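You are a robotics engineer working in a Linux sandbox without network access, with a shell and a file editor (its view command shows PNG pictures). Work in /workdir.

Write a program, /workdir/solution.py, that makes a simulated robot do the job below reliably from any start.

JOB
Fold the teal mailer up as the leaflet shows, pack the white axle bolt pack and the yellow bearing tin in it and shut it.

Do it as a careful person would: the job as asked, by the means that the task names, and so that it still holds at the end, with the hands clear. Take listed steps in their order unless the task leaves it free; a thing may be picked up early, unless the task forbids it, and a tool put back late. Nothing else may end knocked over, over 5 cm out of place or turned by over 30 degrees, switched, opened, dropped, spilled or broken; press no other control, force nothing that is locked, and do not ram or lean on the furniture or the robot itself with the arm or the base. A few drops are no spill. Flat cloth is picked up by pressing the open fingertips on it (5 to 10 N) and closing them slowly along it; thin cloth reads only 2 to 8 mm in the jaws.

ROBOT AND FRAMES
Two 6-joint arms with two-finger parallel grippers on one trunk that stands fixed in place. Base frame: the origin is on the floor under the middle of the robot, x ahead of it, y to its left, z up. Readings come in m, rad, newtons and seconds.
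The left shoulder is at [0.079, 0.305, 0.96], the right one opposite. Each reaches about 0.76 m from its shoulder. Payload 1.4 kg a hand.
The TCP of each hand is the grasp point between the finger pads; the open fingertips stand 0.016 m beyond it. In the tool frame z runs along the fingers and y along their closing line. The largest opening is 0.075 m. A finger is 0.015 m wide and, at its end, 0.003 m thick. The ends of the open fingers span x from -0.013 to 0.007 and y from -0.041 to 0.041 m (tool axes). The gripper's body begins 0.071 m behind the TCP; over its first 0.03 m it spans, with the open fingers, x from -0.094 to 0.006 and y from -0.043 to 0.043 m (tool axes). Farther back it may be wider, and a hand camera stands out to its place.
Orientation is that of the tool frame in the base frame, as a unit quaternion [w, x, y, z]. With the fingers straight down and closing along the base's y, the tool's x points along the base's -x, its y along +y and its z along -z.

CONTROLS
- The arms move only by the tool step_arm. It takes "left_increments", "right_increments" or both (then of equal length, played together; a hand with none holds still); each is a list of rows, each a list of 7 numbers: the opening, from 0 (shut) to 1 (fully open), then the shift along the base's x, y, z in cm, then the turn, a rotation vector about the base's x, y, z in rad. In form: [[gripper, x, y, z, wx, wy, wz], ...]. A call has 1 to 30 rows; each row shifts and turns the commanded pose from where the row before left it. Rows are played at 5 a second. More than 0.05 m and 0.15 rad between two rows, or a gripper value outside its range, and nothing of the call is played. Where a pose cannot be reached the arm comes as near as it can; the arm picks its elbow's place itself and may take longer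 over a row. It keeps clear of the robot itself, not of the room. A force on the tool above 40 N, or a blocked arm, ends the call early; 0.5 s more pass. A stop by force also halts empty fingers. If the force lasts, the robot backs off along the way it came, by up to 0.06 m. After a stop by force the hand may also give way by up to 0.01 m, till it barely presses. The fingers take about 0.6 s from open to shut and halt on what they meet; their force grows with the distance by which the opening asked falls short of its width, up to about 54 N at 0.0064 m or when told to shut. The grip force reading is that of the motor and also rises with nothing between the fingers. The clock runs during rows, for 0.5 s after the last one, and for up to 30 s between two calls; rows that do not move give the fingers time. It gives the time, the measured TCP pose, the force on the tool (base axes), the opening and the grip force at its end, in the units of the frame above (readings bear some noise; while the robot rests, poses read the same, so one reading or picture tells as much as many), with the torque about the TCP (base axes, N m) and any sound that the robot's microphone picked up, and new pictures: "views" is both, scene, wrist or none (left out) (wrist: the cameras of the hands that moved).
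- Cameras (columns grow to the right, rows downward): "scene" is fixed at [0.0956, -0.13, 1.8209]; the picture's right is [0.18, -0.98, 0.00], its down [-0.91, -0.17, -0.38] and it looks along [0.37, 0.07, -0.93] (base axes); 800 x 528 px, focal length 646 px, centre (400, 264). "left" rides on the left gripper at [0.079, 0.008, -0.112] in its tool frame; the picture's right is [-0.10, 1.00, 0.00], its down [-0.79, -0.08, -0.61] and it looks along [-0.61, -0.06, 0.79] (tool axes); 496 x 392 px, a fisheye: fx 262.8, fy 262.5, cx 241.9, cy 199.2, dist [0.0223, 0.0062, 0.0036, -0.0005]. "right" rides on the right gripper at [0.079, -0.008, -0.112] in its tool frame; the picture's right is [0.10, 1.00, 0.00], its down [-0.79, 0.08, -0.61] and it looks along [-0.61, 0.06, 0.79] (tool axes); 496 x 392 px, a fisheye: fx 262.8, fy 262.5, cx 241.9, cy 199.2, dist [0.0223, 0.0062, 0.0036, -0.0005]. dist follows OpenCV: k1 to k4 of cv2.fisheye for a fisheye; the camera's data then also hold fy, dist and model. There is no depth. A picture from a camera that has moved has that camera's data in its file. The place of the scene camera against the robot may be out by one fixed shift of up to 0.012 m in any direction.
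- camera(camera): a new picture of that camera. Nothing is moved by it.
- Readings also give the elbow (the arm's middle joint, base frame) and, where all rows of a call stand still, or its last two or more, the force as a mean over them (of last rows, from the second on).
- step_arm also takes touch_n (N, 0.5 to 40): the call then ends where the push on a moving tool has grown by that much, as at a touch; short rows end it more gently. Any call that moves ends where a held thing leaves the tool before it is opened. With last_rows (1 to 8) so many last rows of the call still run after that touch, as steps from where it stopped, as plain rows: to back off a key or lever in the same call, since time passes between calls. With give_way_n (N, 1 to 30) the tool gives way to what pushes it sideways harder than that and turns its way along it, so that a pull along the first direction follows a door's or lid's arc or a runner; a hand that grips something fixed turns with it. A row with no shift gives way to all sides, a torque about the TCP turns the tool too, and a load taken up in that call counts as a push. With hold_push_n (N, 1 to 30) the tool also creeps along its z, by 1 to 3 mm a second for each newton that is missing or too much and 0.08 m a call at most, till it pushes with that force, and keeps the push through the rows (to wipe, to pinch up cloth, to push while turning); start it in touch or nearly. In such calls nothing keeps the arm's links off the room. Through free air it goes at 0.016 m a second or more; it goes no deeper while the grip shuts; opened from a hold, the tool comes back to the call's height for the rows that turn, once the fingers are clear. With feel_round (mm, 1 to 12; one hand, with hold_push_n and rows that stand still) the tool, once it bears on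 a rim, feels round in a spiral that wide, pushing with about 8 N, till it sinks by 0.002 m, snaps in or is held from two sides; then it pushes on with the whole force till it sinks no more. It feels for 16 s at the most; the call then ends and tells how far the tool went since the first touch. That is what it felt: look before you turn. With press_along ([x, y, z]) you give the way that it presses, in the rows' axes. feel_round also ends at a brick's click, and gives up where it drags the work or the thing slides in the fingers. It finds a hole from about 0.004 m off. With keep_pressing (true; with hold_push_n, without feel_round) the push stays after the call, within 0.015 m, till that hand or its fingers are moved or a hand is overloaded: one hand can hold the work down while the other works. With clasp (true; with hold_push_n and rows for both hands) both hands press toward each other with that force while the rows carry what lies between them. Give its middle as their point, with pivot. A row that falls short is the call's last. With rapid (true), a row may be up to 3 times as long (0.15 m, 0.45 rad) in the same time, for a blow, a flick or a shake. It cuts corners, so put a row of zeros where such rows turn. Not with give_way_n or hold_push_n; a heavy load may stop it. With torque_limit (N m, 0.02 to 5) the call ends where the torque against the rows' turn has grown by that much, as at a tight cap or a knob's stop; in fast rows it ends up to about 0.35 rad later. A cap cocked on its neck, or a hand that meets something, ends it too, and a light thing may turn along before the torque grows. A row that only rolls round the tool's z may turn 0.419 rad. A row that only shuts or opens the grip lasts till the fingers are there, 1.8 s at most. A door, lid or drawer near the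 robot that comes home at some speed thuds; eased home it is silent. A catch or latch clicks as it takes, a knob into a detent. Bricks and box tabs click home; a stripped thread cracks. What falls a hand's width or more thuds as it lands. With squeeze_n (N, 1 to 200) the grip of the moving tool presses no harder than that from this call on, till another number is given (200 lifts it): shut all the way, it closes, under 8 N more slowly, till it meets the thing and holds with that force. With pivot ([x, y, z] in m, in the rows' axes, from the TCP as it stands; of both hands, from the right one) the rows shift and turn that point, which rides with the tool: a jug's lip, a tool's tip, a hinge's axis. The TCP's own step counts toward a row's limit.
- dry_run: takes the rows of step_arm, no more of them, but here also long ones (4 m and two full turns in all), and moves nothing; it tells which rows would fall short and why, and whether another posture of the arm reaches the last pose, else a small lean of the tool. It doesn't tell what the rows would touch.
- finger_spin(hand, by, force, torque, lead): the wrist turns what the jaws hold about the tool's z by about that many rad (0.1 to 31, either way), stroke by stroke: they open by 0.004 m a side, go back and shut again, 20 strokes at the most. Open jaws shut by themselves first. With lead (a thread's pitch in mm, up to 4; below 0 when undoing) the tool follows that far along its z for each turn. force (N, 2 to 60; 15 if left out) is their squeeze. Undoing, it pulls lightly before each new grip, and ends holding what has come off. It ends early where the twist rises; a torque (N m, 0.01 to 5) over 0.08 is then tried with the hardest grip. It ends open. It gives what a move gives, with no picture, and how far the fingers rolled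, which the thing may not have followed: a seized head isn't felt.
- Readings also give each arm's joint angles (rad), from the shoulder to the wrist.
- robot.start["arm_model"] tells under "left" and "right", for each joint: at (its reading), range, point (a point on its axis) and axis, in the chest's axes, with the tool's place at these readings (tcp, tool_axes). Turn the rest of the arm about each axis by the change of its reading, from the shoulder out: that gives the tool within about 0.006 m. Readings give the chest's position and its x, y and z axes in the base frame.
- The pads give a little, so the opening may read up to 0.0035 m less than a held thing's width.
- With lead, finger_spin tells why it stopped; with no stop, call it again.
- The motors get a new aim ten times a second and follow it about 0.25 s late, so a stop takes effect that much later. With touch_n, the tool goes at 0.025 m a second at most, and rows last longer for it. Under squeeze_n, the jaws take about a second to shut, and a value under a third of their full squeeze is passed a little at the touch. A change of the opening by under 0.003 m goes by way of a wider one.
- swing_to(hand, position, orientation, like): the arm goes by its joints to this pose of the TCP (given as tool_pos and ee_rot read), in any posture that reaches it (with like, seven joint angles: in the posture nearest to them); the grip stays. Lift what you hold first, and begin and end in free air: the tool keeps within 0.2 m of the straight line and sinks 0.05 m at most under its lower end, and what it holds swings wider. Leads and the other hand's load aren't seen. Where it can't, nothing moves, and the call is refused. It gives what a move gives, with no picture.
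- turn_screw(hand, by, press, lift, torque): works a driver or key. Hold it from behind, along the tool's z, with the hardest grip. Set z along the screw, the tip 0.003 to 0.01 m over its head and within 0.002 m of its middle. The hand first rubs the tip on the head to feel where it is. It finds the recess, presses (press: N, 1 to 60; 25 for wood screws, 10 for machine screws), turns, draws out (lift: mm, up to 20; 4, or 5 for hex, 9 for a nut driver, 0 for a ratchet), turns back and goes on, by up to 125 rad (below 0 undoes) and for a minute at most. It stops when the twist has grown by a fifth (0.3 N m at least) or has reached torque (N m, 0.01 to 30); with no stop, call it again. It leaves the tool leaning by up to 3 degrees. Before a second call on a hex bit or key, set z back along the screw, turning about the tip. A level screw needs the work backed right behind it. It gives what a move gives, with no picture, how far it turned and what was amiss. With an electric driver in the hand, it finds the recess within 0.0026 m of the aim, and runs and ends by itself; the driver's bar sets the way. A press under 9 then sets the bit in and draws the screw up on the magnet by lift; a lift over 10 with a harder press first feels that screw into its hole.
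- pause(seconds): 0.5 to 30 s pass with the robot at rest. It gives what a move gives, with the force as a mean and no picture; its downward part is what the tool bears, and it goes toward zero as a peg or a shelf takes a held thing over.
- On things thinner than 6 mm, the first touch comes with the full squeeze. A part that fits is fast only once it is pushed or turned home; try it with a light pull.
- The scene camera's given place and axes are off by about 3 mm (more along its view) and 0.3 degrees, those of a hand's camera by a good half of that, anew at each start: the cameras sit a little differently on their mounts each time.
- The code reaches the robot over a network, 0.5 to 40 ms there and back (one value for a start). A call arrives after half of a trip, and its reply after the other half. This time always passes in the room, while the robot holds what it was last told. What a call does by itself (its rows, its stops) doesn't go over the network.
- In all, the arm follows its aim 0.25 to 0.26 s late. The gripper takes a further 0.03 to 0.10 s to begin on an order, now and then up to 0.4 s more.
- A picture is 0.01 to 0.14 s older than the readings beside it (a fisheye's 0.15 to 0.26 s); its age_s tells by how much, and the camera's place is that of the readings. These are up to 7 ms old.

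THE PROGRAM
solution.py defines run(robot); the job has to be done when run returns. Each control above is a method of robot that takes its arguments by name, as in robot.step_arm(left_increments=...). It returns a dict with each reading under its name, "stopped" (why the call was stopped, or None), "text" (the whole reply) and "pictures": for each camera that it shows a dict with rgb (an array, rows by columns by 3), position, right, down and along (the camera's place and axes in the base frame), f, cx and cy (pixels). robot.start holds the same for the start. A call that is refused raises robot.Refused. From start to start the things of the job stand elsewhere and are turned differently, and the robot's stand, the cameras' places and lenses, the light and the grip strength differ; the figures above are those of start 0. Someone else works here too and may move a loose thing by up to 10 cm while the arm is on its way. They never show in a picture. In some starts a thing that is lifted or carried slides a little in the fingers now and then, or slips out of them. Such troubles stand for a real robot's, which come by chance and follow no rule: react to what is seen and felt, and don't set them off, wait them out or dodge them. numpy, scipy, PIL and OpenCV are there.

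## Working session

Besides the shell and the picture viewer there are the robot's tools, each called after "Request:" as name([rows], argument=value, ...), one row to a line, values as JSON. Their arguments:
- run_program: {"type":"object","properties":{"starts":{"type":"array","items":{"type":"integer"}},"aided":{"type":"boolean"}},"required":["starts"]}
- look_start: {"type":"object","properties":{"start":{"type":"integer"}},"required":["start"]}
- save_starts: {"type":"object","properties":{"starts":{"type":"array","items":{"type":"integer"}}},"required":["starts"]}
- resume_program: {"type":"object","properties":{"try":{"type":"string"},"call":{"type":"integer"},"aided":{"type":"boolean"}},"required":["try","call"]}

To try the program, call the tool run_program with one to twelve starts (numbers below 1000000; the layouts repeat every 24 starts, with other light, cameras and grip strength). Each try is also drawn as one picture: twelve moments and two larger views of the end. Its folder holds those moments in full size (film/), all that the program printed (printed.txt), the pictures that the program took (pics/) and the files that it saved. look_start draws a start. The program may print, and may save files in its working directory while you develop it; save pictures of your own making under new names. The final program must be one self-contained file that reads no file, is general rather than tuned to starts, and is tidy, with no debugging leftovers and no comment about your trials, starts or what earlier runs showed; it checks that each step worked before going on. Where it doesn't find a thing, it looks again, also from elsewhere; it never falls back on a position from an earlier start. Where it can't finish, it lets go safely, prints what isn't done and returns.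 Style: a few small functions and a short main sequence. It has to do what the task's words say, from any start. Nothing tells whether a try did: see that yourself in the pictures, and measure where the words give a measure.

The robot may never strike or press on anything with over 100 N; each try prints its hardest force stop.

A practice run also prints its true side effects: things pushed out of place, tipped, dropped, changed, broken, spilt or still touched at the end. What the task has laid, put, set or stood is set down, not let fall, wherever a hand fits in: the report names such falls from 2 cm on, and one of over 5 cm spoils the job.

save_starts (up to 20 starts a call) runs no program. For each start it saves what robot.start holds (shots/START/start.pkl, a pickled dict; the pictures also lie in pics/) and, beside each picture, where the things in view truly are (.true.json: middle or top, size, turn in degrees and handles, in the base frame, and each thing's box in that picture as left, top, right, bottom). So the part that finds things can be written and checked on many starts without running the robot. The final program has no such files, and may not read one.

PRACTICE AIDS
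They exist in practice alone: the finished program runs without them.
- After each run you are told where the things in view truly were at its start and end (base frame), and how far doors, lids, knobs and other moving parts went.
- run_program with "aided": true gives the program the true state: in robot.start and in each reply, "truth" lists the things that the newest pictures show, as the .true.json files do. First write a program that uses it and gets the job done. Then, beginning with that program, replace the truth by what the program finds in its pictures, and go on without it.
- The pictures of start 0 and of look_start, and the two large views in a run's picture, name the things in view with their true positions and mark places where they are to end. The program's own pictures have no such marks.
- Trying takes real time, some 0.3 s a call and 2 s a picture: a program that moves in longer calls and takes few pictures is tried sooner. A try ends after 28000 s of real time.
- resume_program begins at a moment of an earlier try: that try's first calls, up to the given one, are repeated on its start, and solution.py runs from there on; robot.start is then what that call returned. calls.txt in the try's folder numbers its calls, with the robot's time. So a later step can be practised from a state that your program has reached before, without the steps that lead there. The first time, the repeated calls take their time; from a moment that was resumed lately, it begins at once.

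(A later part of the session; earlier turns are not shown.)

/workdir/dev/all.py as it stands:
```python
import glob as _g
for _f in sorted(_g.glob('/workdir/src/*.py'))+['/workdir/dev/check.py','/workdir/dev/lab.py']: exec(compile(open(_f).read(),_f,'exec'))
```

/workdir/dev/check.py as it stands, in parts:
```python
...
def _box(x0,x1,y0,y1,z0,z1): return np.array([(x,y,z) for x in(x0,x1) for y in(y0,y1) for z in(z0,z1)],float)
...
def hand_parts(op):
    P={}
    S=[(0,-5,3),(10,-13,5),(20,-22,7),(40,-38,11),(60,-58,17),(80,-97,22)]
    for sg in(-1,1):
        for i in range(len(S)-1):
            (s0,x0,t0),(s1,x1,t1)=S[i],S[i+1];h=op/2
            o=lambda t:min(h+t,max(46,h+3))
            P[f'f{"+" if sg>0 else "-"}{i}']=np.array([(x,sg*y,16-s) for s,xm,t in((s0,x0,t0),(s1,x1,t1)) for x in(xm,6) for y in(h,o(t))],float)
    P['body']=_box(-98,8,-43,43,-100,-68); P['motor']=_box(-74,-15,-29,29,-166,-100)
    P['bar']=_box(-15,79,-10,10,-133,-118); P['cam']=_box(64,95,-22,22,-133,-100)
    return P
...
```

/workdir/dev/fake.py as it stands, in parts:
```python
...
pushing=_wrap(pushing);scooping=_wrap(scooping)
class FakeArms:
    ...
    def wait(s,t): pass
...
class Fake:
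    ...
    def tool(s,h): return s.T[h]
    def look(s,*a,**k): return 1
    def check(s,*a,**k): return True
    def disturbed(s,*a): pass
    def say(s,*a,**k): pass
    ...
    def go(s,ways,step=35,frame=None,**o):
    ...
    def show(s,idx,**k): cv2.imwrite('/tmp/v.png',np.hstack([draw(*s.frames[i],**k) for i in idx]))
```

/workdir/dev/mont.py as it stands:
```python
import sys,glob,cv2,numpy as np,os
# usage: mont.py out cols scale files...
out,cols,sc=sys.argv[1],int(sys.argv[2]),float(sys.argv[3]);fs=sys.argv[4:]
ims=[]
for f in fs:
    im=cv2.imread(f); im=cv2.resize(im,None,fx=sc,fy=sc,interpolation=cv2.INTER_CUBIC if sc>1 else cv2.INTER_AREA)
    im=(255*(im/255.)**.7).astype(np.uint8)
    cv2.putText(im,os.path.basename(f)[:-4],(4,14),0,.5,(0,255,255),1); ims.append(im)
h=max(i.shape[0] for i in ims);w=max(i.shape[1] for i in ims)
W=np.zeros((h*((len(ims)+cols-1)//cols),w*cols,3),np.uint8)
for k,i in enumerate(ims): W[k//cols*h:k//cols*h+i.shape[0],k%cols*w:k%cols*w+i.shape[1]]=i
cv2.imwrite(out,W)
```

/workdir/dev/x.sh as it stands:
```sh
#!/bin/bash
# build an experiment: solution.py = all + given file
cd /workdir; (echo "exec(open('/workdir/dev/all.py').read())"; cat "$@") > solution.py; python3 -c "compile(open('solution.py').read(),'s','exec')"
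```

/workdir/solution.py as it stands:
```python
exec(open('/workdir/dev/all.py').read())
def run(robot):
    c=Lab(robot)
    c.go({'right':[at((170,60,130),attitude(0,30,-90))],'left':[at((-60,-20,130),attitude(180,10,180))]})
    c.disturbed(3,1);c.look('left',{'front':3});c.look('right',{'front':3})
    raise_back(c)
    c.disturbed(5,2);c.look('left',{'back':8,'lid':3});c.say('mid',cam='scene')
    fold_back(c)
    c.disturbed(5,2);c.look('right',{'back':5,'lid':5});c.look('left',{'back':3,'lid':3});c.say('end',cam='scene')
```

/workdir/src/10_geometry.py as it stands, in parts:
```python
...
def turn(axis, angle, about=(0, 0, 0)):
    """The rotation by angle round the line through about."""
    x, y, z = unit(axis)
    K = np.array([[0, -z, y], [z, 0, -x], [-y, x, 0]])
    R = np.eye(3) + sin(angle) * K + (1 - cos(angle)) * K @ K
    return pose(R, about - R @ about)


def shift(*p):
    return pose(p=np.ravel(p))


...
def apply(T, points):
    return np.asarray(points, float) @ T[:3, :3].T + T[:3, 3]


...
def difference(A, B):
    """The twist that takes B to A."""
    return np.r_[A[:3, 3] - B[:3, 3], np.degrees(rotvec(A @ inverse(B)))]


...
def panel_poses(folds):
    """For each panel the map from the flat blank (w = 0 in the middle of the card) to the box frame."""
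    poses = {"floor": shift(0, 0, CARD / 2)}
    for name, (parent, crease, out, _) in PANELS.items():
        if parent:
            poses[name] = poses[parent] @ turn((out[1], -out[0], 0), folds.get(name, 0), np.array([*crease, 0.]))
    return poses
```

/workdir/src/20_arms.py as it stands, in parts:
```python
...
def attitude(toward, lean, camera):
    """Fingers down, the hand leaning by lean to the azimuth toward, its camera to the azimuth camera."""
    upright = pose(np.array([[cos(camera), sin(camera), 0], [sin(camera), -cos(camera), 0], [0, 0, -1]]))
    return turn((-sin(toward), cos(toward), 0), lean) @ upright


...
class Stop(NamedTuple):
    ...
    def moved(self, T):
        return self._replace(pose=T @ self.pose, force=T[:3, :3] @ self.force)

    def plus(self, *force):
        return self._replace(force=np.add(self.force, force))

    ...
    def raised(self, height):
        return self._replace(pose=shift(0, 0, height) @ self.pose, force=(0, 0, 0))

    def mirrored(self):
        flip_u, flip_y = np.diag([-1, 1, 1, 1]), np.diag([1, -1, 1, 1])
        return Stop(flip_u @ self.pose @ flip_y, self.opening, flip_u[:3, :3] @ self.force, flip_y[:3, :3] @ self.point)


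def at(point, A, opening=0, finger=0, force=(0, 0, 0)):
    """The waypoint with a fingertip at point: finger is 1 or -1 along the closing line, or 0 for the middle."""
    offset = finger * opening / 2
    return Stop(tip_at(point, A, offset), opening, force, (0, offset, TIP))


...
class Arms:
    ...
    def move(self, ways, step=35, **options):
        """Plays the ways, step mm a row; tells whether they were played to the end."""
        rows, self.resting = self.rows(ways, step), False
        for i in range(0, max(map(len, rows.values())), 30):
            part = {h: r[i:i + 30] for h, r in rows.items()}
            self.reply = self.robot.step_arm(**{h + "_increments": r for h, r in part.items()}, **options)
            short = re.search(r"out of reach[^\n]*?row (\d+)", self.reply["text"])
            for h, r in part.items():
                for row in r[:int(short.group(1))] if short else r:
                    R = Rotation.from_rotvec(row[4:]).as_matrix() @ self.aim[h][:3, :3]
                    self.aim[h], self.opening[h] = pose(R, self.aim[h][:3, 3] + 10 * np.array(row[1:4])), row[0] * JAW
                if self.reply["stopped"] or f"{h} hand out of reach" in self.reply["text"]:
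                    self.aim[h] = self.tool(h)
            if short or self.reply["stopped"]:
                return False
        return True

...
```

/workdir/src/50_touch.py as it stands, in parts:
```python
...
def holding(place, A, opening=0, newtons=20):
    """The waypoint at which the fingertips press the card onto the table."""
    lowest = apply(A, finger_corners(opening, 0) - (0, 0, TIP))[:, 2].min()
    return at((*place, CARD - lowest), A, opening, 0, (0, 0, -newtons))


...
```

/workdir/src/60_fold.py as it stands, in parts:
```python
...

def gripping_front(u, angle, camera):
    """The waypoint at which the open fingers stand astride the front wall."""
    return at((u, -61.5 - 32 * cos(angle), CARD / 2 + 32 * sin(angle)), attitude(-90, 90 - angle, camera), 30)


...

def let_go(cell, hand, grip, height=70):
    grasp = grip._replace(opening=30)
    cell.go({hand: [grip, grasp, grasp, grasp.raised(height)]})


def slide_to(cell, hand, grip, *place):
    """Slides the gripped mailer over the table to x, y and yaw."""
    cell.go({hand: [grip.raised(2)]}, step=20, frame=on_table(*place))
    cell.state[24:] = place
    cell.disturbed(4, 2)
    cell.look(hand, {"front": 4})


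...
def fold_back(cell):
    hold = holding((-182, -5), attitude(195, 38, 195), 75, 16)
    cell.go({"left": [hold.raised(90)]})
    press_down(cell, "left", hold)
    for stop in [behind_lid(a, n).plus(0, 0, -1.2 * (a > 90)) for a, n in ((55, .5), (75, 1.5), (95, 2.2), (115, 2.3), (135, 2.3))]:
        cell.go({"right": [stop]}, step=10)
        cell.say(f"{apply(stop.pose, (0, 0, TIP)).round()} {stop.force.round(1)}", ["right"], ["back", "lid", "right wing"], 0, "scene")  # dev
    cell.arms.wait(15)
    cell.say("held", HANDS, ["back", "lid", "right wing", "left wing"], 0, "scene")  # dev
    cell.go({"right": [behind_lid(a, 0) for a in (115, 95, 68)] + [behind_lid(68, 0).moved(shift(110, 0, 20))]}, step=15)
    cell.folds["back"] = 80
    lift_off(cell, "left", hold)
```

View /tmp/m.png

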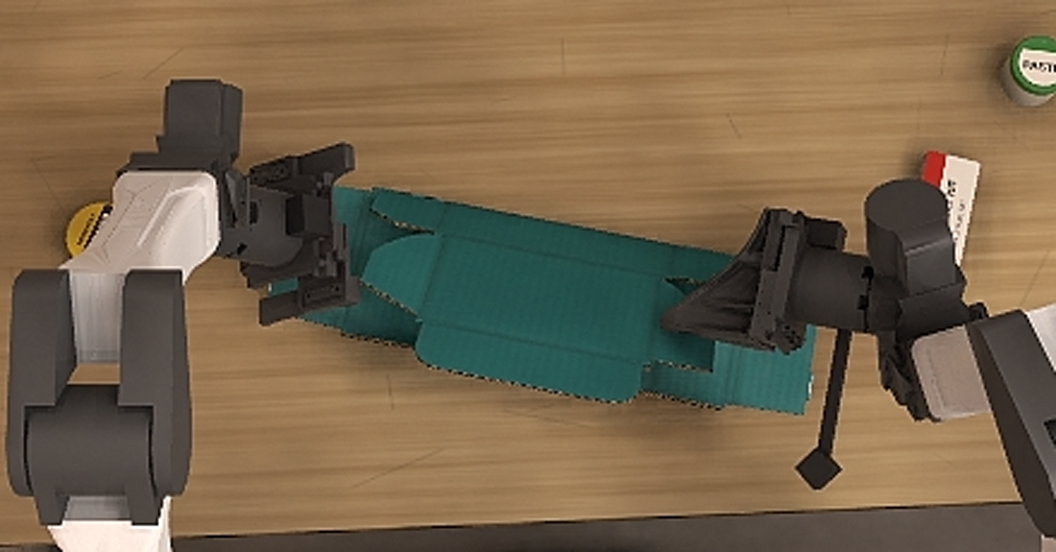

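```bash
cd /workdir
python3 - <<'E'
s=open('src/60_fold.py').read()
s=s.replace("holding((-182, -5), attitude(195, 38, 195), 75, 16)","holding((-198, -5), attitude(190, 38, 190), 75, 15)")
a=s.index("def gripping_front");b=s.index("def let_go")
s=s[:a]+'''def sided(hand, *stops):
    """Waypoints laid out for the right hand on the right side, for this hand on its own side."""
    return [stop if hand == "right" else stop.mirrored() for stop in stops]


def gripping_front(hand, angle):
    """The waypoint at which the fingers hold the front wall beside the notch."""
    T = turn(U, 90 - angle, np.array([0, -61.5, CARD / 2]))
    return sided(hand, at((30, -61.5, 30), attitude(0, 25, 0)).moved(T))[0]


def take_front(cell, hand):
    grip = gripping_front(hand, cell.folds["front"])
    cell.go({hand: [grip._replace(opening=36).raised(h) for h in (75, 0)]})
    cell.grip(hand, 0)
    return grip


'''+s[b:]
s=s.replace("grasp = grip._replace(opening=30)","grasp = grip._replace(opening=36)")
s+='''

def ear_push(ear, wall, wall_angle, angle, newtons):
    place = (137, 85 if wall == "back" else -85)
    return pushing(ear, {wall: wall_angle, ear: angle}, place, attitude(0, 48, 0), 0, 0, newtons)


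def fold_ear(cell, hand, wall, wall_angle):
    """Sweeps an ear round till it nearly lies against its wall, from where it springs back to square."""
    ear = f"right {wall} ear"
    start = cell.folds.get(f"{hand} {wall} ear", 0) - 22
    entry = ear_push(ear, wall, wall_angle, start, 0)
    sweep = [ear_push(ear, wall, wall_angle - (a > 100) * (a - 100) / 10, a, min(2, (a - start) / 30))
             for a in np.arange(165, start, -20)[::-1]]
    cell.go({hand: sided(hand, entry.moved(shift(45, 0, 40)), entry.moved(shift(35, 0, 0)), entry)})
    cell.go({hand: sided(hand, *sweep)}, step=10)
    cell.arms.wait(10)
    cell.say("held", [hand], [wall, f"{hand} {wall} ear"], 0, hand)  # dev
    back = [ear_push(ear, wall, wall_angle, a, 0) for a in (140, 110, 75)]
    cell.go({hand: sided(hand, *back, back[-1].moved(shift(70, 0, 50)))}, step=20)
    cell.folds[f"{hand} {wall} ear"] = 90
    cell.say("free", [hand], [wall, f"{hand} {wall} ear"], 0, hand)  # dev


def side_folds(outer, over):
    return {"right outer": outer, "right top": over / 2, "right inner": over / 2}


def side_attitude(lean):
    return turn(U, 10) @ attitude(0, lean, 90)


def side_push(outer, over, lean, opening, newtons, reach=203):
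    """The waypoint at which the inner finger pushes on the inner wall."""
    return pushing("right inner", side_folds(outer, over), (reach, 0), side_attitude(lean), opening, 1, newtons)


def fold_side(cell, hand):
    other = HANDS[hand == "left"]
    grip = gripping_front(other, 88)
    pivot = -SIDE[hand] * (98 if cell.folds.get(other + " outer") else 221.5)
    tilt = np.degrees(42 / (221.5 + abs(pivot)))
    cell.go({other: [grip.moved(turn(V, -SIDE[hand] * tilt, np.array([pivot, 0, 0])))],
             hand: sided(hand, at((255, 0, 60), side_attitude(55)), at((255, 0, 14), side_attitude(55)))}, step=20)
    cell.go({hand: sided(hand, at((195, 0, 14), side_attitude(55)))}, step=15)
    cell.say("under", HANDS, None, 0, hand)  # dev
    cell.go({other: [grip, grip.plus(0, 0, -12)]}, step=8)
    names = [hand + n for n in (" outer", " top", " inner", " front ear", " back ear")] + ["back"]  # dev
    cell.say("down", HANDS, names, 0, hand)  # dev
    for outer, over, lean, opening, newtons in ((25, 15, 55, 0, 1), (50, 20, 55, 0, 1.5), (72, 22, 55, 0, 1.8),
                                                (90, 30, 55, 30, 2.5), (92, 60, 48, 62, 3.5), (92, 90, 38, 62, 4.5)):
        stop = side_push(outer, over, lean, opening, newtons)
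        cell.go({hand: sided(hand, stop)}, step=10)
        cell.say(f"{outer} {over} {apply(stop.pose, (0, opening / 2, TIP)).round()}", [hand], names, SIDE[hand], hand)  # dev
    for over, lean, newtons in ((110, 28, 4), (130, 18, 3), (150, 9, 2), (170, 2, 0), (180, 0, 0)):
        tip = apply(panel_poses(side_folds(90, over))["right inner"], (203, 0, -CARD / 2))
        opening = (100 - tip[0]) / cos(lean) * (over < 180)
        stop = at(tip if over < 180 else (95, 0, 20), side_attitude(lean), opening, 1, (0, 0, -newtons))
        cell.go({hand: sided(hand, stop, stop)}, step=8)
        cell.say(f"{over} {tip.round()} {opening:.0f}", [hand], names, SIDE[hand], hand)  # dev
    cell.go({hand: sided(hand, *[stop._replace(opening=34).raised(h) for h in (0, 0, 90)])})
    cell.folds.update({hand + " outer": 90, hand + " top": 90, hand + " inner": 90})
    cell.say("free", [hand], names, SIDE[hand], hand)  # dev


def build_side(cell, hand):
    other = HANDS[hand == "left"]
    grip = take_front(cell, other)
    slide_to(cell, other, grip, 400, 0, -90)
    grip = gripping_front(other, 88)
    cell.go({other: [grip, grip.plus(0, 0, -12)]}, step=8)
    cell.disturbed(3, 1)
    cell.look(hand, {"front": 5, "back": 4})
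    fold_ear(cell, hand, "front", 88)
    fold_ear(cell, hand, "back", cell.folds["back"])
    fold_side(cell, hand)
    let_go(cell, other, grip)
'''
open('src/60_fold.py','w').write(s)
s=open('src/20_arms.py').read()
s=s.replace('''            short = re.search(r"out of reach[^\\n]*?row (\\d+)", self.reply["text"])
''','''            short = re.search(r"out of reach[^\\n]*?row (\\d+)", self.reply["text"])
            lost = [h for h in part if self.reply["stopped"] or f"{h} hand out of reach" in self.reply["text"]]
''').replace('''                if self.reply["stopped"] or f"{h} hand out of reach" in self.reply["text"]:
                    self.aim[h] = self.tool(h)
            if short or self.reply["stopped"]:
                return False
''','''            if short:
                self.wait(.6)
            self.aim.update({h: self.tool(h) for h in lost})
            if short or lost:
                return False
''')
open('src/20_arms.py','w').write(s)
s=open('dev/check.py').read()
s=s.replace("P['body']=_box(-98,8,-43,43,-100,-68)","P['body']=_box(-98,8,-48,48,-100,-68)").replace("P['cam']=_box(64,95,-22,22,-133,-100)","P['cam']=_box(66,97,-20,20,-133,-103)")
open('dev/check.py','w').write(s)
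E
cat > dev/t.py <<'E'
exec(open('/workdir/dev/all.py').read());exec(open('/workdir/dev/fake.py').read())
print(side_attitude(0)[:3,:3].round(2))
c=Fake(400,20,-107,quiet=True,folds={'front':80,'back':77,'right wing':12})
build_side(c,'right');build_side(c,'left')
E
python3 dev/t.py
```

```text
[[ 0.    1.    0.  ]
 [ 0.98 -0.    0.17]
 [ 0.17 -0.   -0.98]]
slide_to:73 (2) [l front -1 @0f-1]
build_side:197 (4) [l front -1 @0f-1]
fold_ear:141 (7) [r right front ear 0 @2f-1] [l front -2 @2f-0]
fold_ear:142 (17) [l front -2 @0f-0] [r front 5 @9f+3] [hands 27 @9]
fold_ear:146 (21) [l front -2 @0f-0]
fold_ear:141 (24) [r right wing -0 @2body] [l front -2 @2f-0]
fold_ear:142 (34) [l front -2 @0f-0] [r lid 1 @9body] [r right wing -1 @7body]
fold_ear:146 (38) [l front -2 @0f-0] [r lid 5 @0body] [r right wing -0 @0body]
fold_side:169 (40) [r room -106 @0] [l front -1 @0f-2] [r table 6 @1body]
fold_side:171 (41) [r room -81 @0] [r table 6 @0body]
fold_side:173 (43) [l front -2 @0f-0]
fold_side:179 (44) [r room -85 @0] [l front -2 @0f-0] [r right inner -1 @0f-0]
fold_side:179 (45) [r room -106 @0] [l front -2 @0f-0] [r right inner -1 @0f-0]
fold_side:179 (46) [r room -99 @0] [l front -2 @0f-0] [r right inner -1 @0f-0]
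fold_side:179 (47) [r room -79 @0] [l front -2 @0f-0]
fold_side:179 (48) [r room -58 @0] [l front -2 @0f-0] [r right inner -1 @0f+0] [hands 5 @0]
fold_side:179 (49) [r room -48 @0] [l front -2 @0f-0] [hands 2 @0]
fold_side:185 (51) [r room -46 @0] [r right inner -1 @0f+1] [hands 5 @1]
fold_side:185 (53) [r room -43 @0] [r right top 6 @0f+3] [r right inner -1 @0f+2] [hands 2 @0]
fold_side:185 (55) [r room -41 @0] [r right front ear 6 @0f+2] [r right outer 5 @0f+3] [r right top -1 @0f+3] [r right inner -1 @0f+2] [hands 4 @0]
fold_side:185 (57) [r room -40 @0] [r front 6 @0f+3] [r right front ear -1 @0f+2] [r right outer -1 @0f+2] [r right top -1 @0f+2] [r right inner -1 @0f-2] [hands 13 @0]
fold_side:185 (59) [r room -43 @0] [r front 3 @0f-3] [r right front ear -2 @0f-0] [r right outer -1 @0f+1] [r right top -1 @0f-3] [r right inner -1 @0f-3] [hands 28 @0]
fold_side:187 (62) [r room -43 @0] [r front 3 @0f-3] [r right inner -1 @2f-0] [hands 23 @2]
let_go:68 (66) [l front -2 @0f-0] [hands 23 @3]
take_front:61 (68) [r room -22 @0] [hands 1 @0]
slide_to:73 (69) [r front -1 @0f-1] [hands 2 @0]
build_side:197 (71) [r front -2 @0f-0] [hands 3 @1]
fold_ear:141 (74) [l left front ear 0 @2f+1] [hands 10 @0] [r front -2 @2f-0]
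fold_ear:142 (84) [l front 5 @9f-3] [r front -2 @0f-0] [hands 27 @9]
fold_ear:146 (88) [r front -2 @0f-0]
fold_ear:141 (91) [l left wing -1 @2f-4] [r front -2 @2f-0]
fold_ear:142 (101) [l lid 1 @9body] [l left wing -1 @0f-4] [r front -2 @0f-0]
fold_ear:146 (105) [l lid 5 @0body] [l left wing -1 @0body] [r front -2 @0f-0]
fold_side:169 (107) [l room -106 @0] [l table 6 @1body] [r front -1 @0f-2]
fold_side:171 (108) [l room -81 @0] [l table 6 @0body]
fold_side:173 (110) [r front -2 @0f-0]
fold_side:179 (111) [l room -85 @0] [l left inner -1 @0f+0] [r front -2 @0f-0]
fold_side:179 (112) [l room -106 @0] [l left inner -1 @0f+0] [r front -2 @0f-0]
fold_side:179 (113) [l room -99 @0] [l left inner -1 @0f+0] [r front -2 @0f-0]
fold_side:179 (114) [l room -79 @0] [r front -2 @0f-0]
fold_side:179 (115) [l room -58 @0] [l left inner -1 @0f-0] [r front -2 @0f-0] [hands 5 @0]
fold_side:179 (116) [l room -48 @0] [r front -2 @0f-0] [hands 2 @0]
fold_side:185 (118) [l room -46 @0] [l left inner -1 @0f-1] [hands 5 @1]
fold_side:185 (120) [l room -43 @0] [l left top 6 @0f-3] [l left inner -1 @0f-2] [hands 2 @1]
fold_side:185 (122) [l room -41 @0] [l left front ear 6 @0f-2] [l left outer 5 @0f-3] [l left top -1 @0f-3] [l left inner -1 @0f-2] [hands 4 @0]
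fold_side:185 (124) [l room -40 @0] [l front 6 @0f-3] [l left front ear -1 @0f-2] [l left outer -1 @0f-2] [l left top -1 @0f-2] [l left inner -1 @0f+2] [hands 13 @0]
fold_side:185 (126) [l room -43 @0] [l front 3 @0f-3] [l left front ear -2 @0f-0] [l left outer -1 @0f-1] [l left top -1 @0f-3] [l left inner -1 @0f+3] [hands 28 @0]
fold_side:187 (129) [l room -43 @0] [l front 3 @0f+3] [l left inner -1 @2f+0] [hands 23 @2]
let_go:68 (133) [r front -2 @0f-0] [hands 23 @3]
```

```bash
cd /workdir; python3 - <<'E'
s=open('src/60_fold.py').read()
s=s.replace("at((30, -61.5, 30), attitude(0, 25, 0))","at((38, -61.5, 30), attitude(0, 28, 0))")
s=s.replace('''    place = (137, 85 if wall == "back" else -85)
    return pushing(ear, {wall: wall_angle, ear: angle}, place, attitude(0, 48, 0), 0, 0, newtons)
''','''    if wall == "front":
        place, A = (137, -84), attitude(5, 45, 5)
    else:
        place, A = (139, 84), attitude(*(np.interp(angle, (10, 80, 140), t) for t in ((0, -18, -32), (57, 52, 45), (-50, -35, -20))))
    return pushing(ear, {wall: wall_angle, ear: angle}, place, A, 0, 0, newtons)
''')
s=s.replace("return turn(U, 10) @ attitude(0, lean, 90)","return turn(U, 15) @ attitude(0, lean, -90)")
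s=s.replace("(reach, 0), side_attitude","(reach, -5), side_attitude").replace("(203, 0, -CARD / 2)","(203, -5, -CARD / 2)").replace("(95, 0, 20)","(95, -5, 20)")
s=s.replace("(255, 0, 60), side_attitude(55)), at((255, 0, 14), side_attitude(55))","(255, -5, 60), side_attitude(52)), at((255, -5, 15), side_attitude(52))").replace("(195, 0, 14), side_attitude(55)","(198, -5, 15), side_attitude(52)")
s=s.replace("    let_go(cell, other, grip)\n","    let_go(cell, other, grip)\n    stand_by(cell)\n")
s=s.replace("def let_go",'''def stand_by(cell):
    cell.go({hand: sided(hand, at((170, -40, 120), attitude(-10, 25, -45), 36)) for hand in HANDS})


def let_go''')
open('src/60_fold.py','w').write(s)
E
cat > dev/t.py <<'E'
exec(open('/workdir/dev/all.py').read());exec(open('/workdir/dev/fake.py').read())
c=Fake(400,20,-107,quiet=True,folds={'front':80,'back':77,'right wing':12})
build_side(c,'right')
c.show([24,34,44,47,49,53,59],size=290,k=.6)
E
sed -i 's/and not(s.quiet and str(i)\[-3:\] in(.f-0.,.f+0.)and d>-1.3)/and not(s.quiet and str(i)[-3:] in("f-0","f+0")and d>-1.9)/' dev/fake.py; python3 dev/t.py
```

```text
slide_to:77 (2) [l front -1 @0f-1]
build_side:204 (4) [l front -1 @0f-1]
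fold_ear:148 (7) [r right front ear 0 @2f-2]
fold_ear:148 (24) [r right back ear -0 @2f+2]
fold_ear:149 (34) [r right wing 3 @5body] [hands 16 @8]
fold_ear:153 (38) [r right wing 8 @2body] [hands 18 @0]
fold_side:176 (40) [l front -1 @0f-2]
fold_side:186 (44) [r right inner -1 @0f-1]
fold_side:186 (48) [r right wing 4 @0body]
fold_side:186 (49) [r right wing 0 @0body]
fold_side:192 (51) [r right wing 1 @0f-4] [r right inner -1 @0f+1]
fold_side:192 (53) [r right wing 4 @1f-4] [r right inner -1 @0f+2]
fold_side:192 (55) [r right back ear 7 @0f-1] [r right wing 7 @0f-4] [r right top 8 @0f-2] [r right inner -1 @0f+2]
fold_side:192 (57) [r right back ear 5 @0f-1] [r right top 4 @0f-2] [r right inner -1 @0f+2]
fold_side:192 (59) [r right back ear -1 @0f-2] [r right outer -1 @0f-1] [r right top -1 @0f+2] [r right inner -1 @0f+2]
fold_side:194 (62) [r right inner -1 @0f+2]
```

View /tmp/v.png

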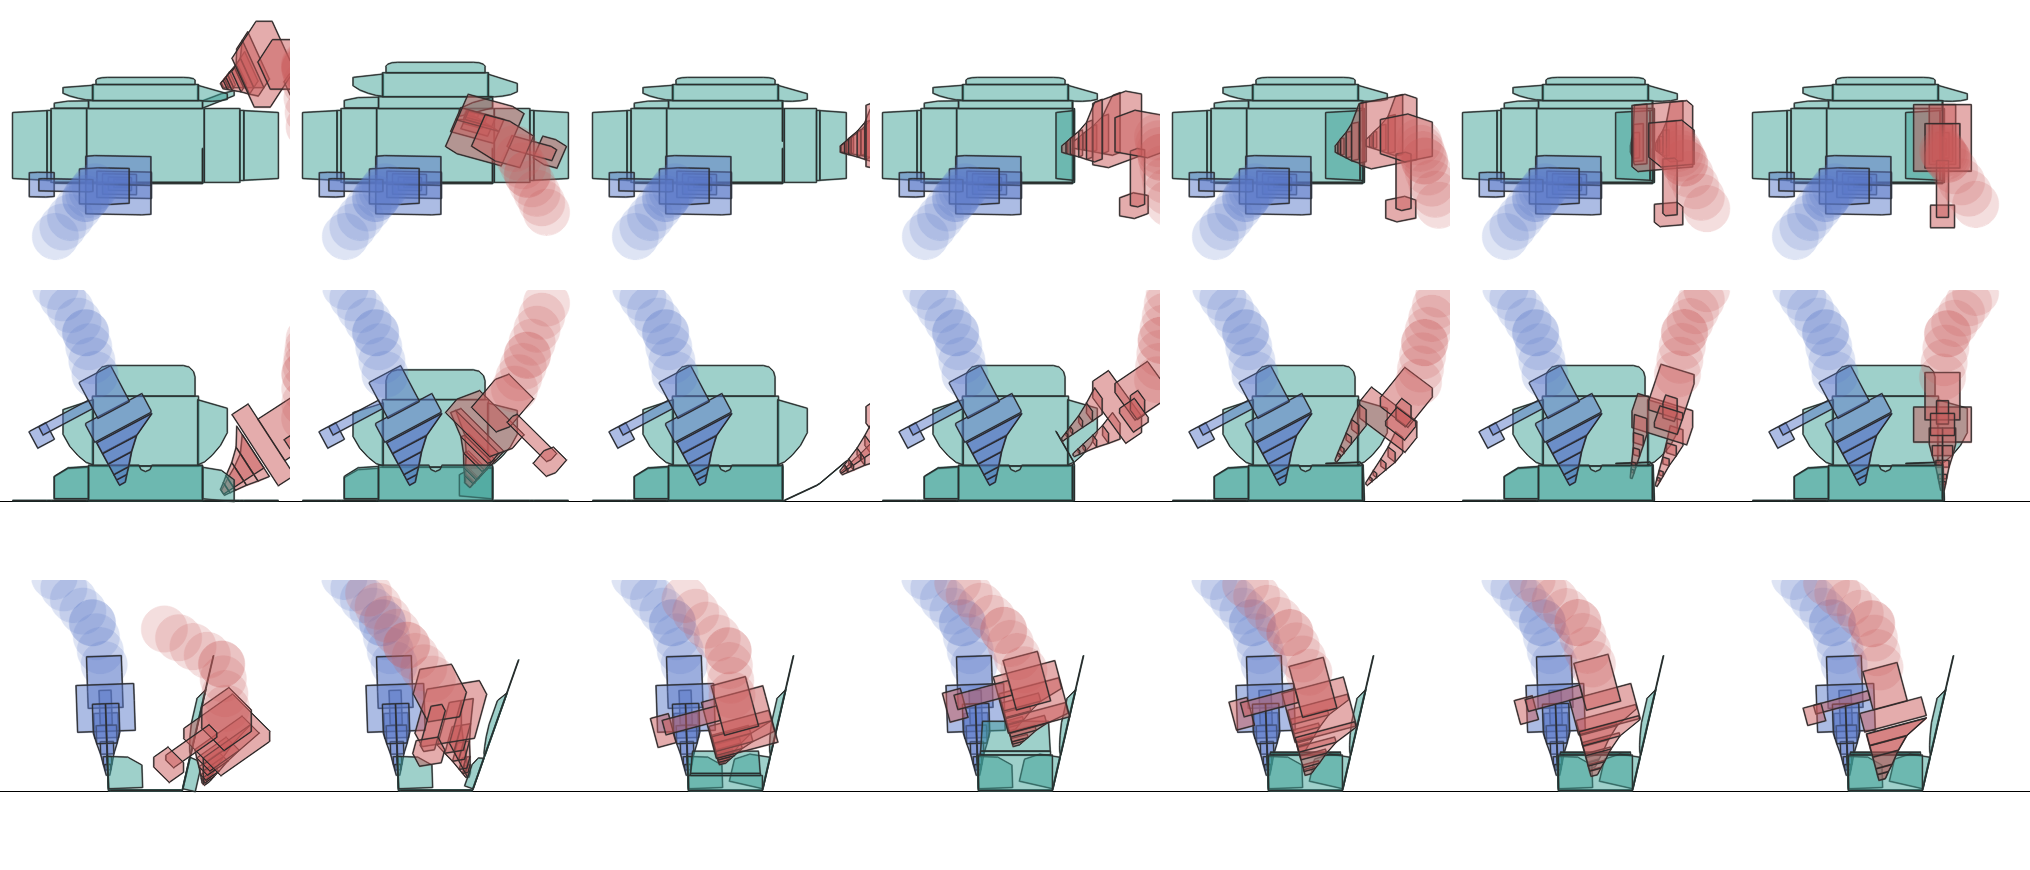

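```bash
cd /workdir; python3 - <<'E'
s=open('src/60_fold.py').read()
s=s.replace("at((38, -61.5, 30), attitude(0, 28, 0))","at((45, -61.5, 30), attitude(0, 30, 0))")
s=s.replace("turn(U, 15) @ attitude(0, lean, -90)","turn(U, 19) @ attitude(0, lean, -90)").replace(", -5), side_att",", -12), side_att").replace("(203, -5,","(203, -12,").replace("(95, -5, 20)","(95, -12, 20)").replace(", -5, 60), side",", -12, 60), side").replace(", -5, 15), side",", -12, 15), side")
s=s.replace('''    fold_side(cell, hand)
    let_go''','''    cell.say("ears", HANDS, None, 0, "scene")  # dev
    fold_side(cell, hand)
    let_go''')
open('src/60_fold.py','w').write(s)
E
cat > dev/e12.py <<'E'
def run(robot):
    c=Lab(robot)
    stand_by(c);c.arms.wait(1);print(difference(c.arms.tool('right'),c.arms.aim['right']).round(1),difference(c.arms.tool('left'),c.arms.aim['left']).round(1))
    c.arms.aim['right']=c.arms.tool('right');stand_by(c)
    c.folds['right wing']=12
    c.look('right',{'back':3});c.look('left',{'back':3})
    build_side(c,'right')
    c.disturbed(5,2);c.look('right',{'back':5,'front':5});c.look('left',{'back':3,'front':3});c.say('end',cam='scene')
E
dev/x.sh dev/e12.py
```

```text
(no output)
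```

Request:
resume_program(try="032_start4", call=122, aided=true)

```text
start 4: the program ran to its end; ended at 243 s after 62 calls; force stops 0; side effects: none; picture: runs/033_start4/film.png
truly, at the start (base frame, m): teal mailer middle [0.408, -0.007, 0.741], turned -87.0 degrees; white axle bolt pack middle [0.44, -0.298, 0.751], turned -17.0 degrees; teal mailer inside top [0.412, -0.006, 0.743], turned -87.0 degrees; yellow bearing tin middle [0.468, 0.393, 0.75], turned 156.0 degrees; teal mailer right front ear middle [0.325, -0.133, 0.741], turned to -0.0 degrees (shut 90.0, open 0.0); teal mailer left inner wall middle [0.398, 0.186, 0.741], turned to 0.0 degrees (shut 90.0, open 0.0); teal mailer front wall middle [0.318, -0.011, 0.741], turned to 0.0 degrees (shut 90.0, open 0.0); teal mailer left wall top middle [0.4, 0.154, 0.741], turned to 0.0 degrees (shut 90.0, open 0.0); teal mailer left front ear middle [0.313, 0.111, 0.741], turned to -0.0 degrees (shut 90.0, open 0.0); teal mailer left outer wall middle [0.402, 0.121, 0.741], turned to 0.0 degrees (shut 90.0, open 0.0); teal mailer right outer wall middle [0.415, -0.134, 0.741], turned to 0.0 degrees (shut 90.0, open 0.0); teal mailer right wall top middle [0.417, -0.167, 0.741], turned to 0.0 degrees (shut 90.0, open 0.0); teal mailer right inner wall middle [0.418, -0.199, 0.741], turned to 0.0 degrees (shut 90.0, open 0.0); teal mailer left back ear middle [0.492, 0.12, 0.741], turned to 0.0 degrees (shut 90.0, open 0.0); teal mailer right back ear middle [0.504, -0.124, 0.741], turned to 0.0 degrees (shut 90.0, open 0.0); teal mailer back wall middle [0.499, -0.002, 0.741], turned to -0.0 degrees (shut 90.0, open 0.0)
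truly, at the end (base frame, m): teal mailer middle [0.401, 0.003, 0.741], turned -89.0 degrees; white axle bolt pack middle [0.46, -0.292, 0.751], turned -18.0 degrees; teal mailer inside top [0.405, 0.003, 0.743], turned -89.0 degrees; yellow bearing tin middle [0.468, 0.393, 0.75], turned 156.0 degrees; teal mailer right inner wall middle [0.402, -0.119, 0.819], turned to 55.1 degrees (shut 90.0, open 0.0); teal mailer right wall top middle [0.402, -0.133, 0.791], turned to 14.2 degrees (shut 90.0, open 0.0); teal mailer left front ear middle [0.333, 0.124, 0.769], turned to -1.0 degrees (shut 90.0, open 0.0); teal mailer right front ear middle [0.362, -0.087, 0.774], turned to 100.8 degrees (shut 90.0, open 0.0); teal mailer right outer wall middle [0.402, -0.114, 0.765], turned to 52.2 degrees (shut 90.0, open 0.0); teal mailer left inner wall middle [0.399, 0.196, 0.744], turned to 0.5 degrees (shut 90.0, open 0.0); teal mailer left wall top middle [0.399, 0.164, 0.742], turned to 1.2 degrees (shut 90.0, open 0.0); teal mailer left outer wall middle [0.399, 0.131, 0.742], turned to 0.8 degrees (shut 90.0, open 0.0); teal mailer right back ear middle [0.452, -0.093, 0.779], turned to 87.8 degrees (shut 90.0, open 0.0); teal mailer left back ear middle [0.474, 0.126, 0.766], turned to -0.5 degrees (shut 90.0, open 0.0); teal mailer left lid wing middle [0.516, 0.113, 0.849], turned to -0.6 degrees (shut 90.0, open 0.0); teal mailer right lid wing middle [0.514, -0.104, 0.851], turned to 12.2 degrees (shut 90.0, open 0.0)
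truly, parts that move: teal mailer right front ear turns from 90 (shut) to 0 (open) degrees: -0 at the start, -1.2 to 168.8 on the way, 100.8 at the end; teal mailer left inner wall turns from 90 (shut) to 0 (open) degrees: 0 at the start, 0 to 1.2 on the way, 0.5 at the end; teal mailer front wall turns from 90 (shut) to 0 (open) degrees: 0 at the start, 0 to 92.7 on the way, 80.6 at the end; teal mailer left wall top turns from 90 (shut) to 0 (open) degrees: 0 at the start, -0.5 to 3.3 on the way, 1.2 at the end; teal mailer left front ear turns from 90 (shut) to 0 (open) degrees: -0 at the start, -1.2 to -0 on the way, -1 at the end; teal mailer left outer wall turns from 90 (shut) to 0 (open) degrees: 0 at the start, -1.3 to 2.2 on the way, 0.8 at the end; teal mailer right outer wall turns from 90 (shut) to 0 (open) degrees: 0 at the start, 0 to 92 on the way, 52.2 at the end; teal mailer right wall top turns from 90 (shut) to 0 (open) degrees: 0 at the start, -1.7 to 39.6 on the way, 14.2 at the end
.9,-2.1] box(-5,-1,1) right outer=19 right top=10 right inner=9 right front ear=101 right back ear=94 back=59
#158 t222 50 20 [157. -12.  88.]: r[159,-12,88] w0.0g40 F[-3,-3,2] D[-3.9,1.8,-0.5] box(-5,-1,1) right outer=48 right top=9 right inner=8 right front ear=101 right back ear=94 back=59
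#160 t224 72 22 [118. -12. 104.]: r[119,-14,104] w0.0g40 F[-1,-2,1] D[-4.3,2.3,-1.7] box(-5,-1,1) right outer=72 right top=8 right inner=7 right front ear=101 right back ear=94 back=59
#162 t225 90 30 [ 79. -12. 102.]: r[80,-16,107] w29.9g0 F[-1,1,-1] D[-5.4,3.7,-6.0] box(-5,-1,1) right outer=91 right top=11 right inner=10 right front ear=101 right back ear=94 back=59
#164 t226 92 60 [ 59. -12.  88.]: r[58,-17,93] w62.3g1 F[0,0,-3] D[-3.6,3.1,-7.0] box(-5,-1,1) right outer=91 right top=40 right inner=13 right front ear=101 right back ear=98 back=59
#166 t228 92 90 [ 52. -12.  67.]: r[52,-17,73] w62.4g1 F[-3,1,-6] D[-4.9,4.1,-9.8] box(-5,-1,1) right outer=91 right top=32 right inner=49 right front ear=109 right back ear=100 back=60
#168 t229 110 [ 55. -12.  53.] 51: r[55,-15,68] w50.4g1 F[-5,4,-10] D[-7.8,5.1,-15.4] box(-5,-1,1) right outer=91 right top=26 right inner=64 right front ear=124 right back ear=100 back=61
#170 t231 130 [ 61. -12.  40.] 41: r[56,-15,65] w42.0g8 F[-7,4,-18] D[-8.0,5.7,-18.8] box(-5,-1,1) right outer=92 right top=17 right inner=78 right front ear=140 right back ear=99 back=62
#172 t233 150 [ 71. -12.  30.] 30: r[60,-14,64] w36.3g31 F[-6,4,-20] D[-6.4,7.0,-22.3] box(-5,-1,1) right outer=92 right top=2 right inner=96 right front ear=156 right back ear=97 back=62
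#174 t234 170 [ 83. -12.  23.] 17: r[60,-14,63] w34.6g44 F[-7,7,-20] D[-5.7,8.4,-23.2] box(-5,-1,1) right outer=92 right top=-1 right inner=100 right front ear=157 right back ear=96 back=63
#176 t235 180 [ 90. -12.  22.] 0: r[61,-13,63] w34.0g42 F[-7,7,-21] D[-4.9,8.1,-24.0] box(-5,-1,1) right outer=92 right top=-2 right inner=101 right front ear=156 right back ear=95 back=63
#178 t237 free: r[79,-13,108] w34.1g0 F[1,-2,2] D[-0.5,0.1,0.6] box(-5,-1,1) right outer=53 right top=14 right inner=56 right front ear=101 right back ear=88 back=63
  look5 r 0.57 moved(-1,5,-1.4) back:73(63?) front:77(81?)
  look6 l 0.31 moved(0,0,-0.0) back:72(63?) front:77(81?)
#184 t242 end: l[-168,-49,121] w36.1g0 F[0,1,0] D[0.3,0.9,-1.2] r[173,-42,122] w36.5g0 F[0,2,0] D[-1.2,2.2,-3.0] box(-4,-5,2) right front ear=101 front~81 right outer=52 right top=14 right inner=55 right back ear=88 back~63 right wing=12
```

```bash
cd /workdir; head -17 runs/033_start4/printed.txt | cut -c1-260; ls runs/033_start4/pics/*_right.png | xargs -n1 basename | tr '\n' ' '; python3 dev/mont.py /tmp/m.png 4 0.9 $(ls runs/033_start4/pics/*_right.png | tail -11 | head -8)
```

```text
resumed 122
[ 6.   0.7  6.6  1.1 -1.8  1.2] [-0.2  1.5 -2.1 -0.2  0.  -0. ]
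  look1 r 0.85 moved(-0,-0,-0.1) back:75(74?)
  look2 l 0.83 moved(0,-0,0.0) back:75(74?)
  look3 l 0.91 moved(1,3,0.4) front:79(80)
  look4 r 0.78 moved(1,-1,-0.1) front:79(88) back:73(71)
#140 t188 held: r[60,-51,24] w0.0g40 F[-2,-3,0] D[-3.2,-1.1,-1.5] box(-2,-3,-0) front=88 right front ear=169
#142 t191 free: r[182,-27,71] w0.0g40 F[1,1,2] D[-0.8,1.6,0.4] box(-2,-3,-0) front=88 right front ear=101
#146 t210 held: r[57,61,33] w0.0g40 F[-2,1,0] D[-3.6,4.4,-4.4] box(-2,-3,-0) back=57 right back ear=157
#148 t213 free: r[181,28,84] w0.0g41 F[0,-2,0] D[-0.4,1.8,-0.8] box(-2,-3,-0) back=59 right back ear=94
#149 t213 ears: l[-47,-62,28] w2.1g52 F[2,2,-16] D[3.6,3.2,-18.0] r[181,28,84] w0.0g41 F[0,-2,0] D[-0.4,1.8,-0.8] box(-2,-3,-0) right front ear=101 front=88 right back ear=94 back=59 right wing=12
#152 t217 under: l[-51,-61,39] w2.1g52 F[-1,-2,-1] D[1.4,0.9,-2.8] r[203,-12,13] w0.0g40 F[-3,-1,-1] D[-3.2,1.6,-1.2] box(-5,-2,1,t6,z14) right front ear=101 front=88 left top=3 left outer=2 right back ear=94 back=59 right wing~12
#154 t219 down: l[-48,-63,28] w2.1g52 F[5,2,-14] D[4.7,1.8,-17.7] r[202,-12,13] w0.0g40 F[-2,-1,1] D[-2.8,1.8,-1.5] box(-5,-1,1) right outer=10 right top=6 right inner=5 right front ear=101 right back ear=94 back=59
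#156 t221 25 15 [193. -12.  48.]: r[197,-12,47] w0.0g40 F[1,2,-2] D[-3.5,2.9,-2.1] box(-5,-1,1) right outer=19 right top=10 right inner=9 right front ear=101 right back ear=94 back=59
#158 t222 50 20 [157. -12.  88.]: r[159,-12,88] w0.0g40 F[-3,-3,2] D[-3.9,1.8,-0.5] box(-5,-1,1) right outer=48 right top=9 right inner=8 right front ear=101 right back ear=94 back=59
#160 t224 72 22 [118. -12. 104.]: r[119,-14,104] w0.0g40 F[-1,-2,1] D[-4.3,2.3,-1.7] box(-5,-1,1) right outer=72 right top=8 right inner=7 right front ear=101 right back ear=94 back=59
#162 t225 90 30 [ 79. -12. 102.]: r[80,-16,107] w29.9g0 F[-1,1,-1] D[-5.4,3.7,-6.0] box(-5,-1,1) right outer=91 right top=11 right inner=10 right front ear=101 right back ear=94 back=59
152_right.png 162_right.png 168_right.png 170_right.png 176_right.png 178_right.png 182_right.png 184_right.png 186_right.png 188_right.png 191_right.png 193_right.png 195_right.png 197_right.png 199_right.png 201_right.png 203_right.png 205_right.png 207_right.png 210_right.png 214_right.png 
```

View /tmp/m.png

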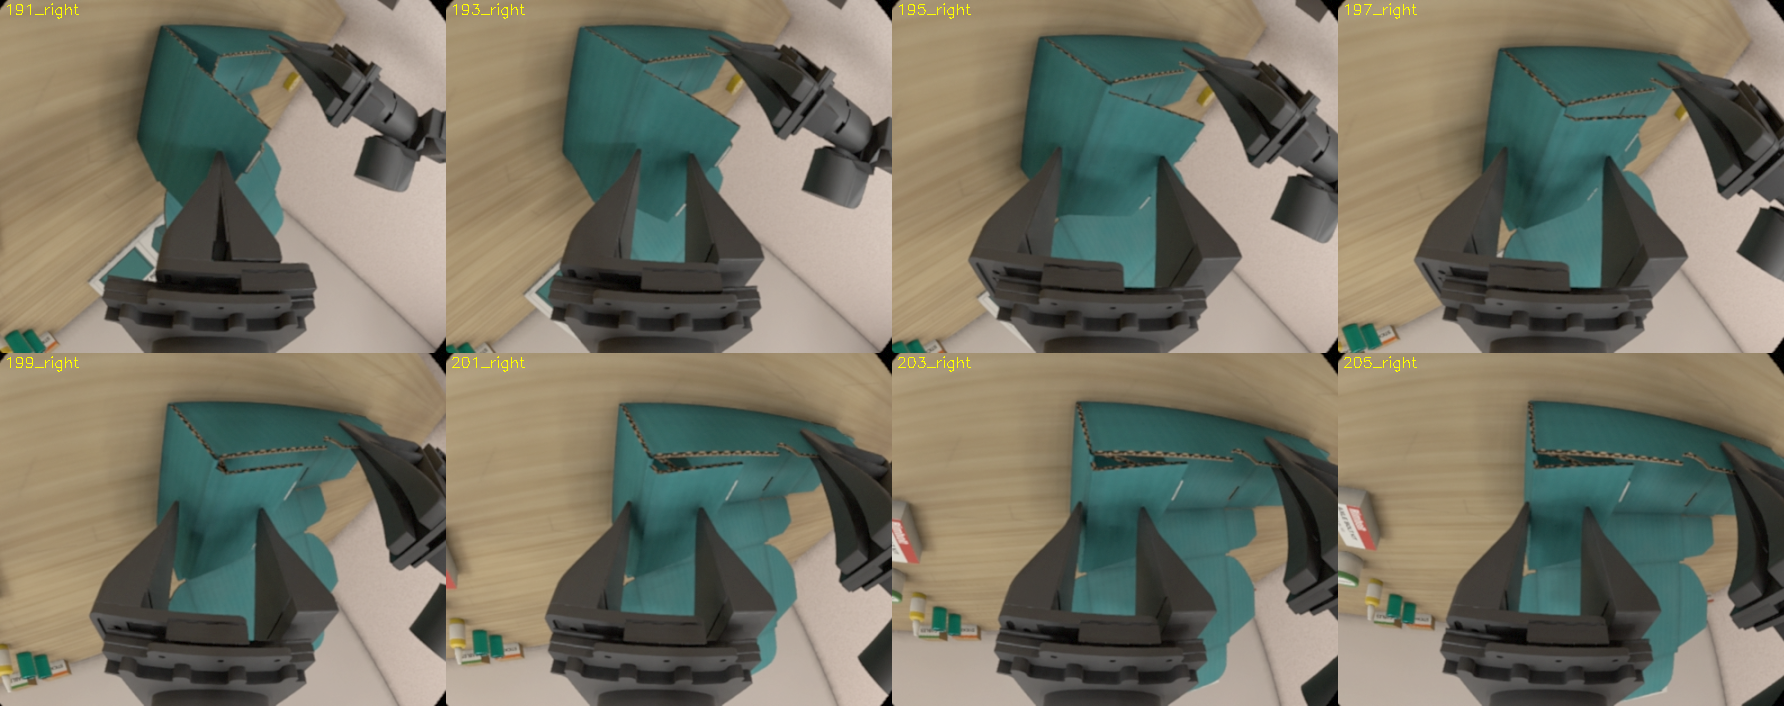

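```bash
cd /workdir; cat > dev/e13.py <<'E'
def run(robot):
    c=Lab(robot)
    A=attitude(-15,60,-105)
    def P(a,n,u=82): return at((u,61.5+130*cos(a),130*sin(a)),A).plus(0,-n*sin(a),n*cos(a))
    N=['back','lid','right back ear','right front ear','front']
    c.go({'right':[P(80,0,190),P(48,0,190),P(48,0)]})
    for a in (70,80,92):
        c.go({'right':[P(a,0.8)]},step=12);c.say(f'push{a}',['right'],N,0,'scene')
        c.go({'right':[P(48,0)]},step=15);c.arms.wait(2);c.say('rel',['right'],N,0,'scene')
    c.go({'right':[P(48,0,190),P(90,0,190)]})
    c.say('end',['right'],N,0,'right')
E
dev/x.sh dev/e13.py
```

```text
(no output)
```

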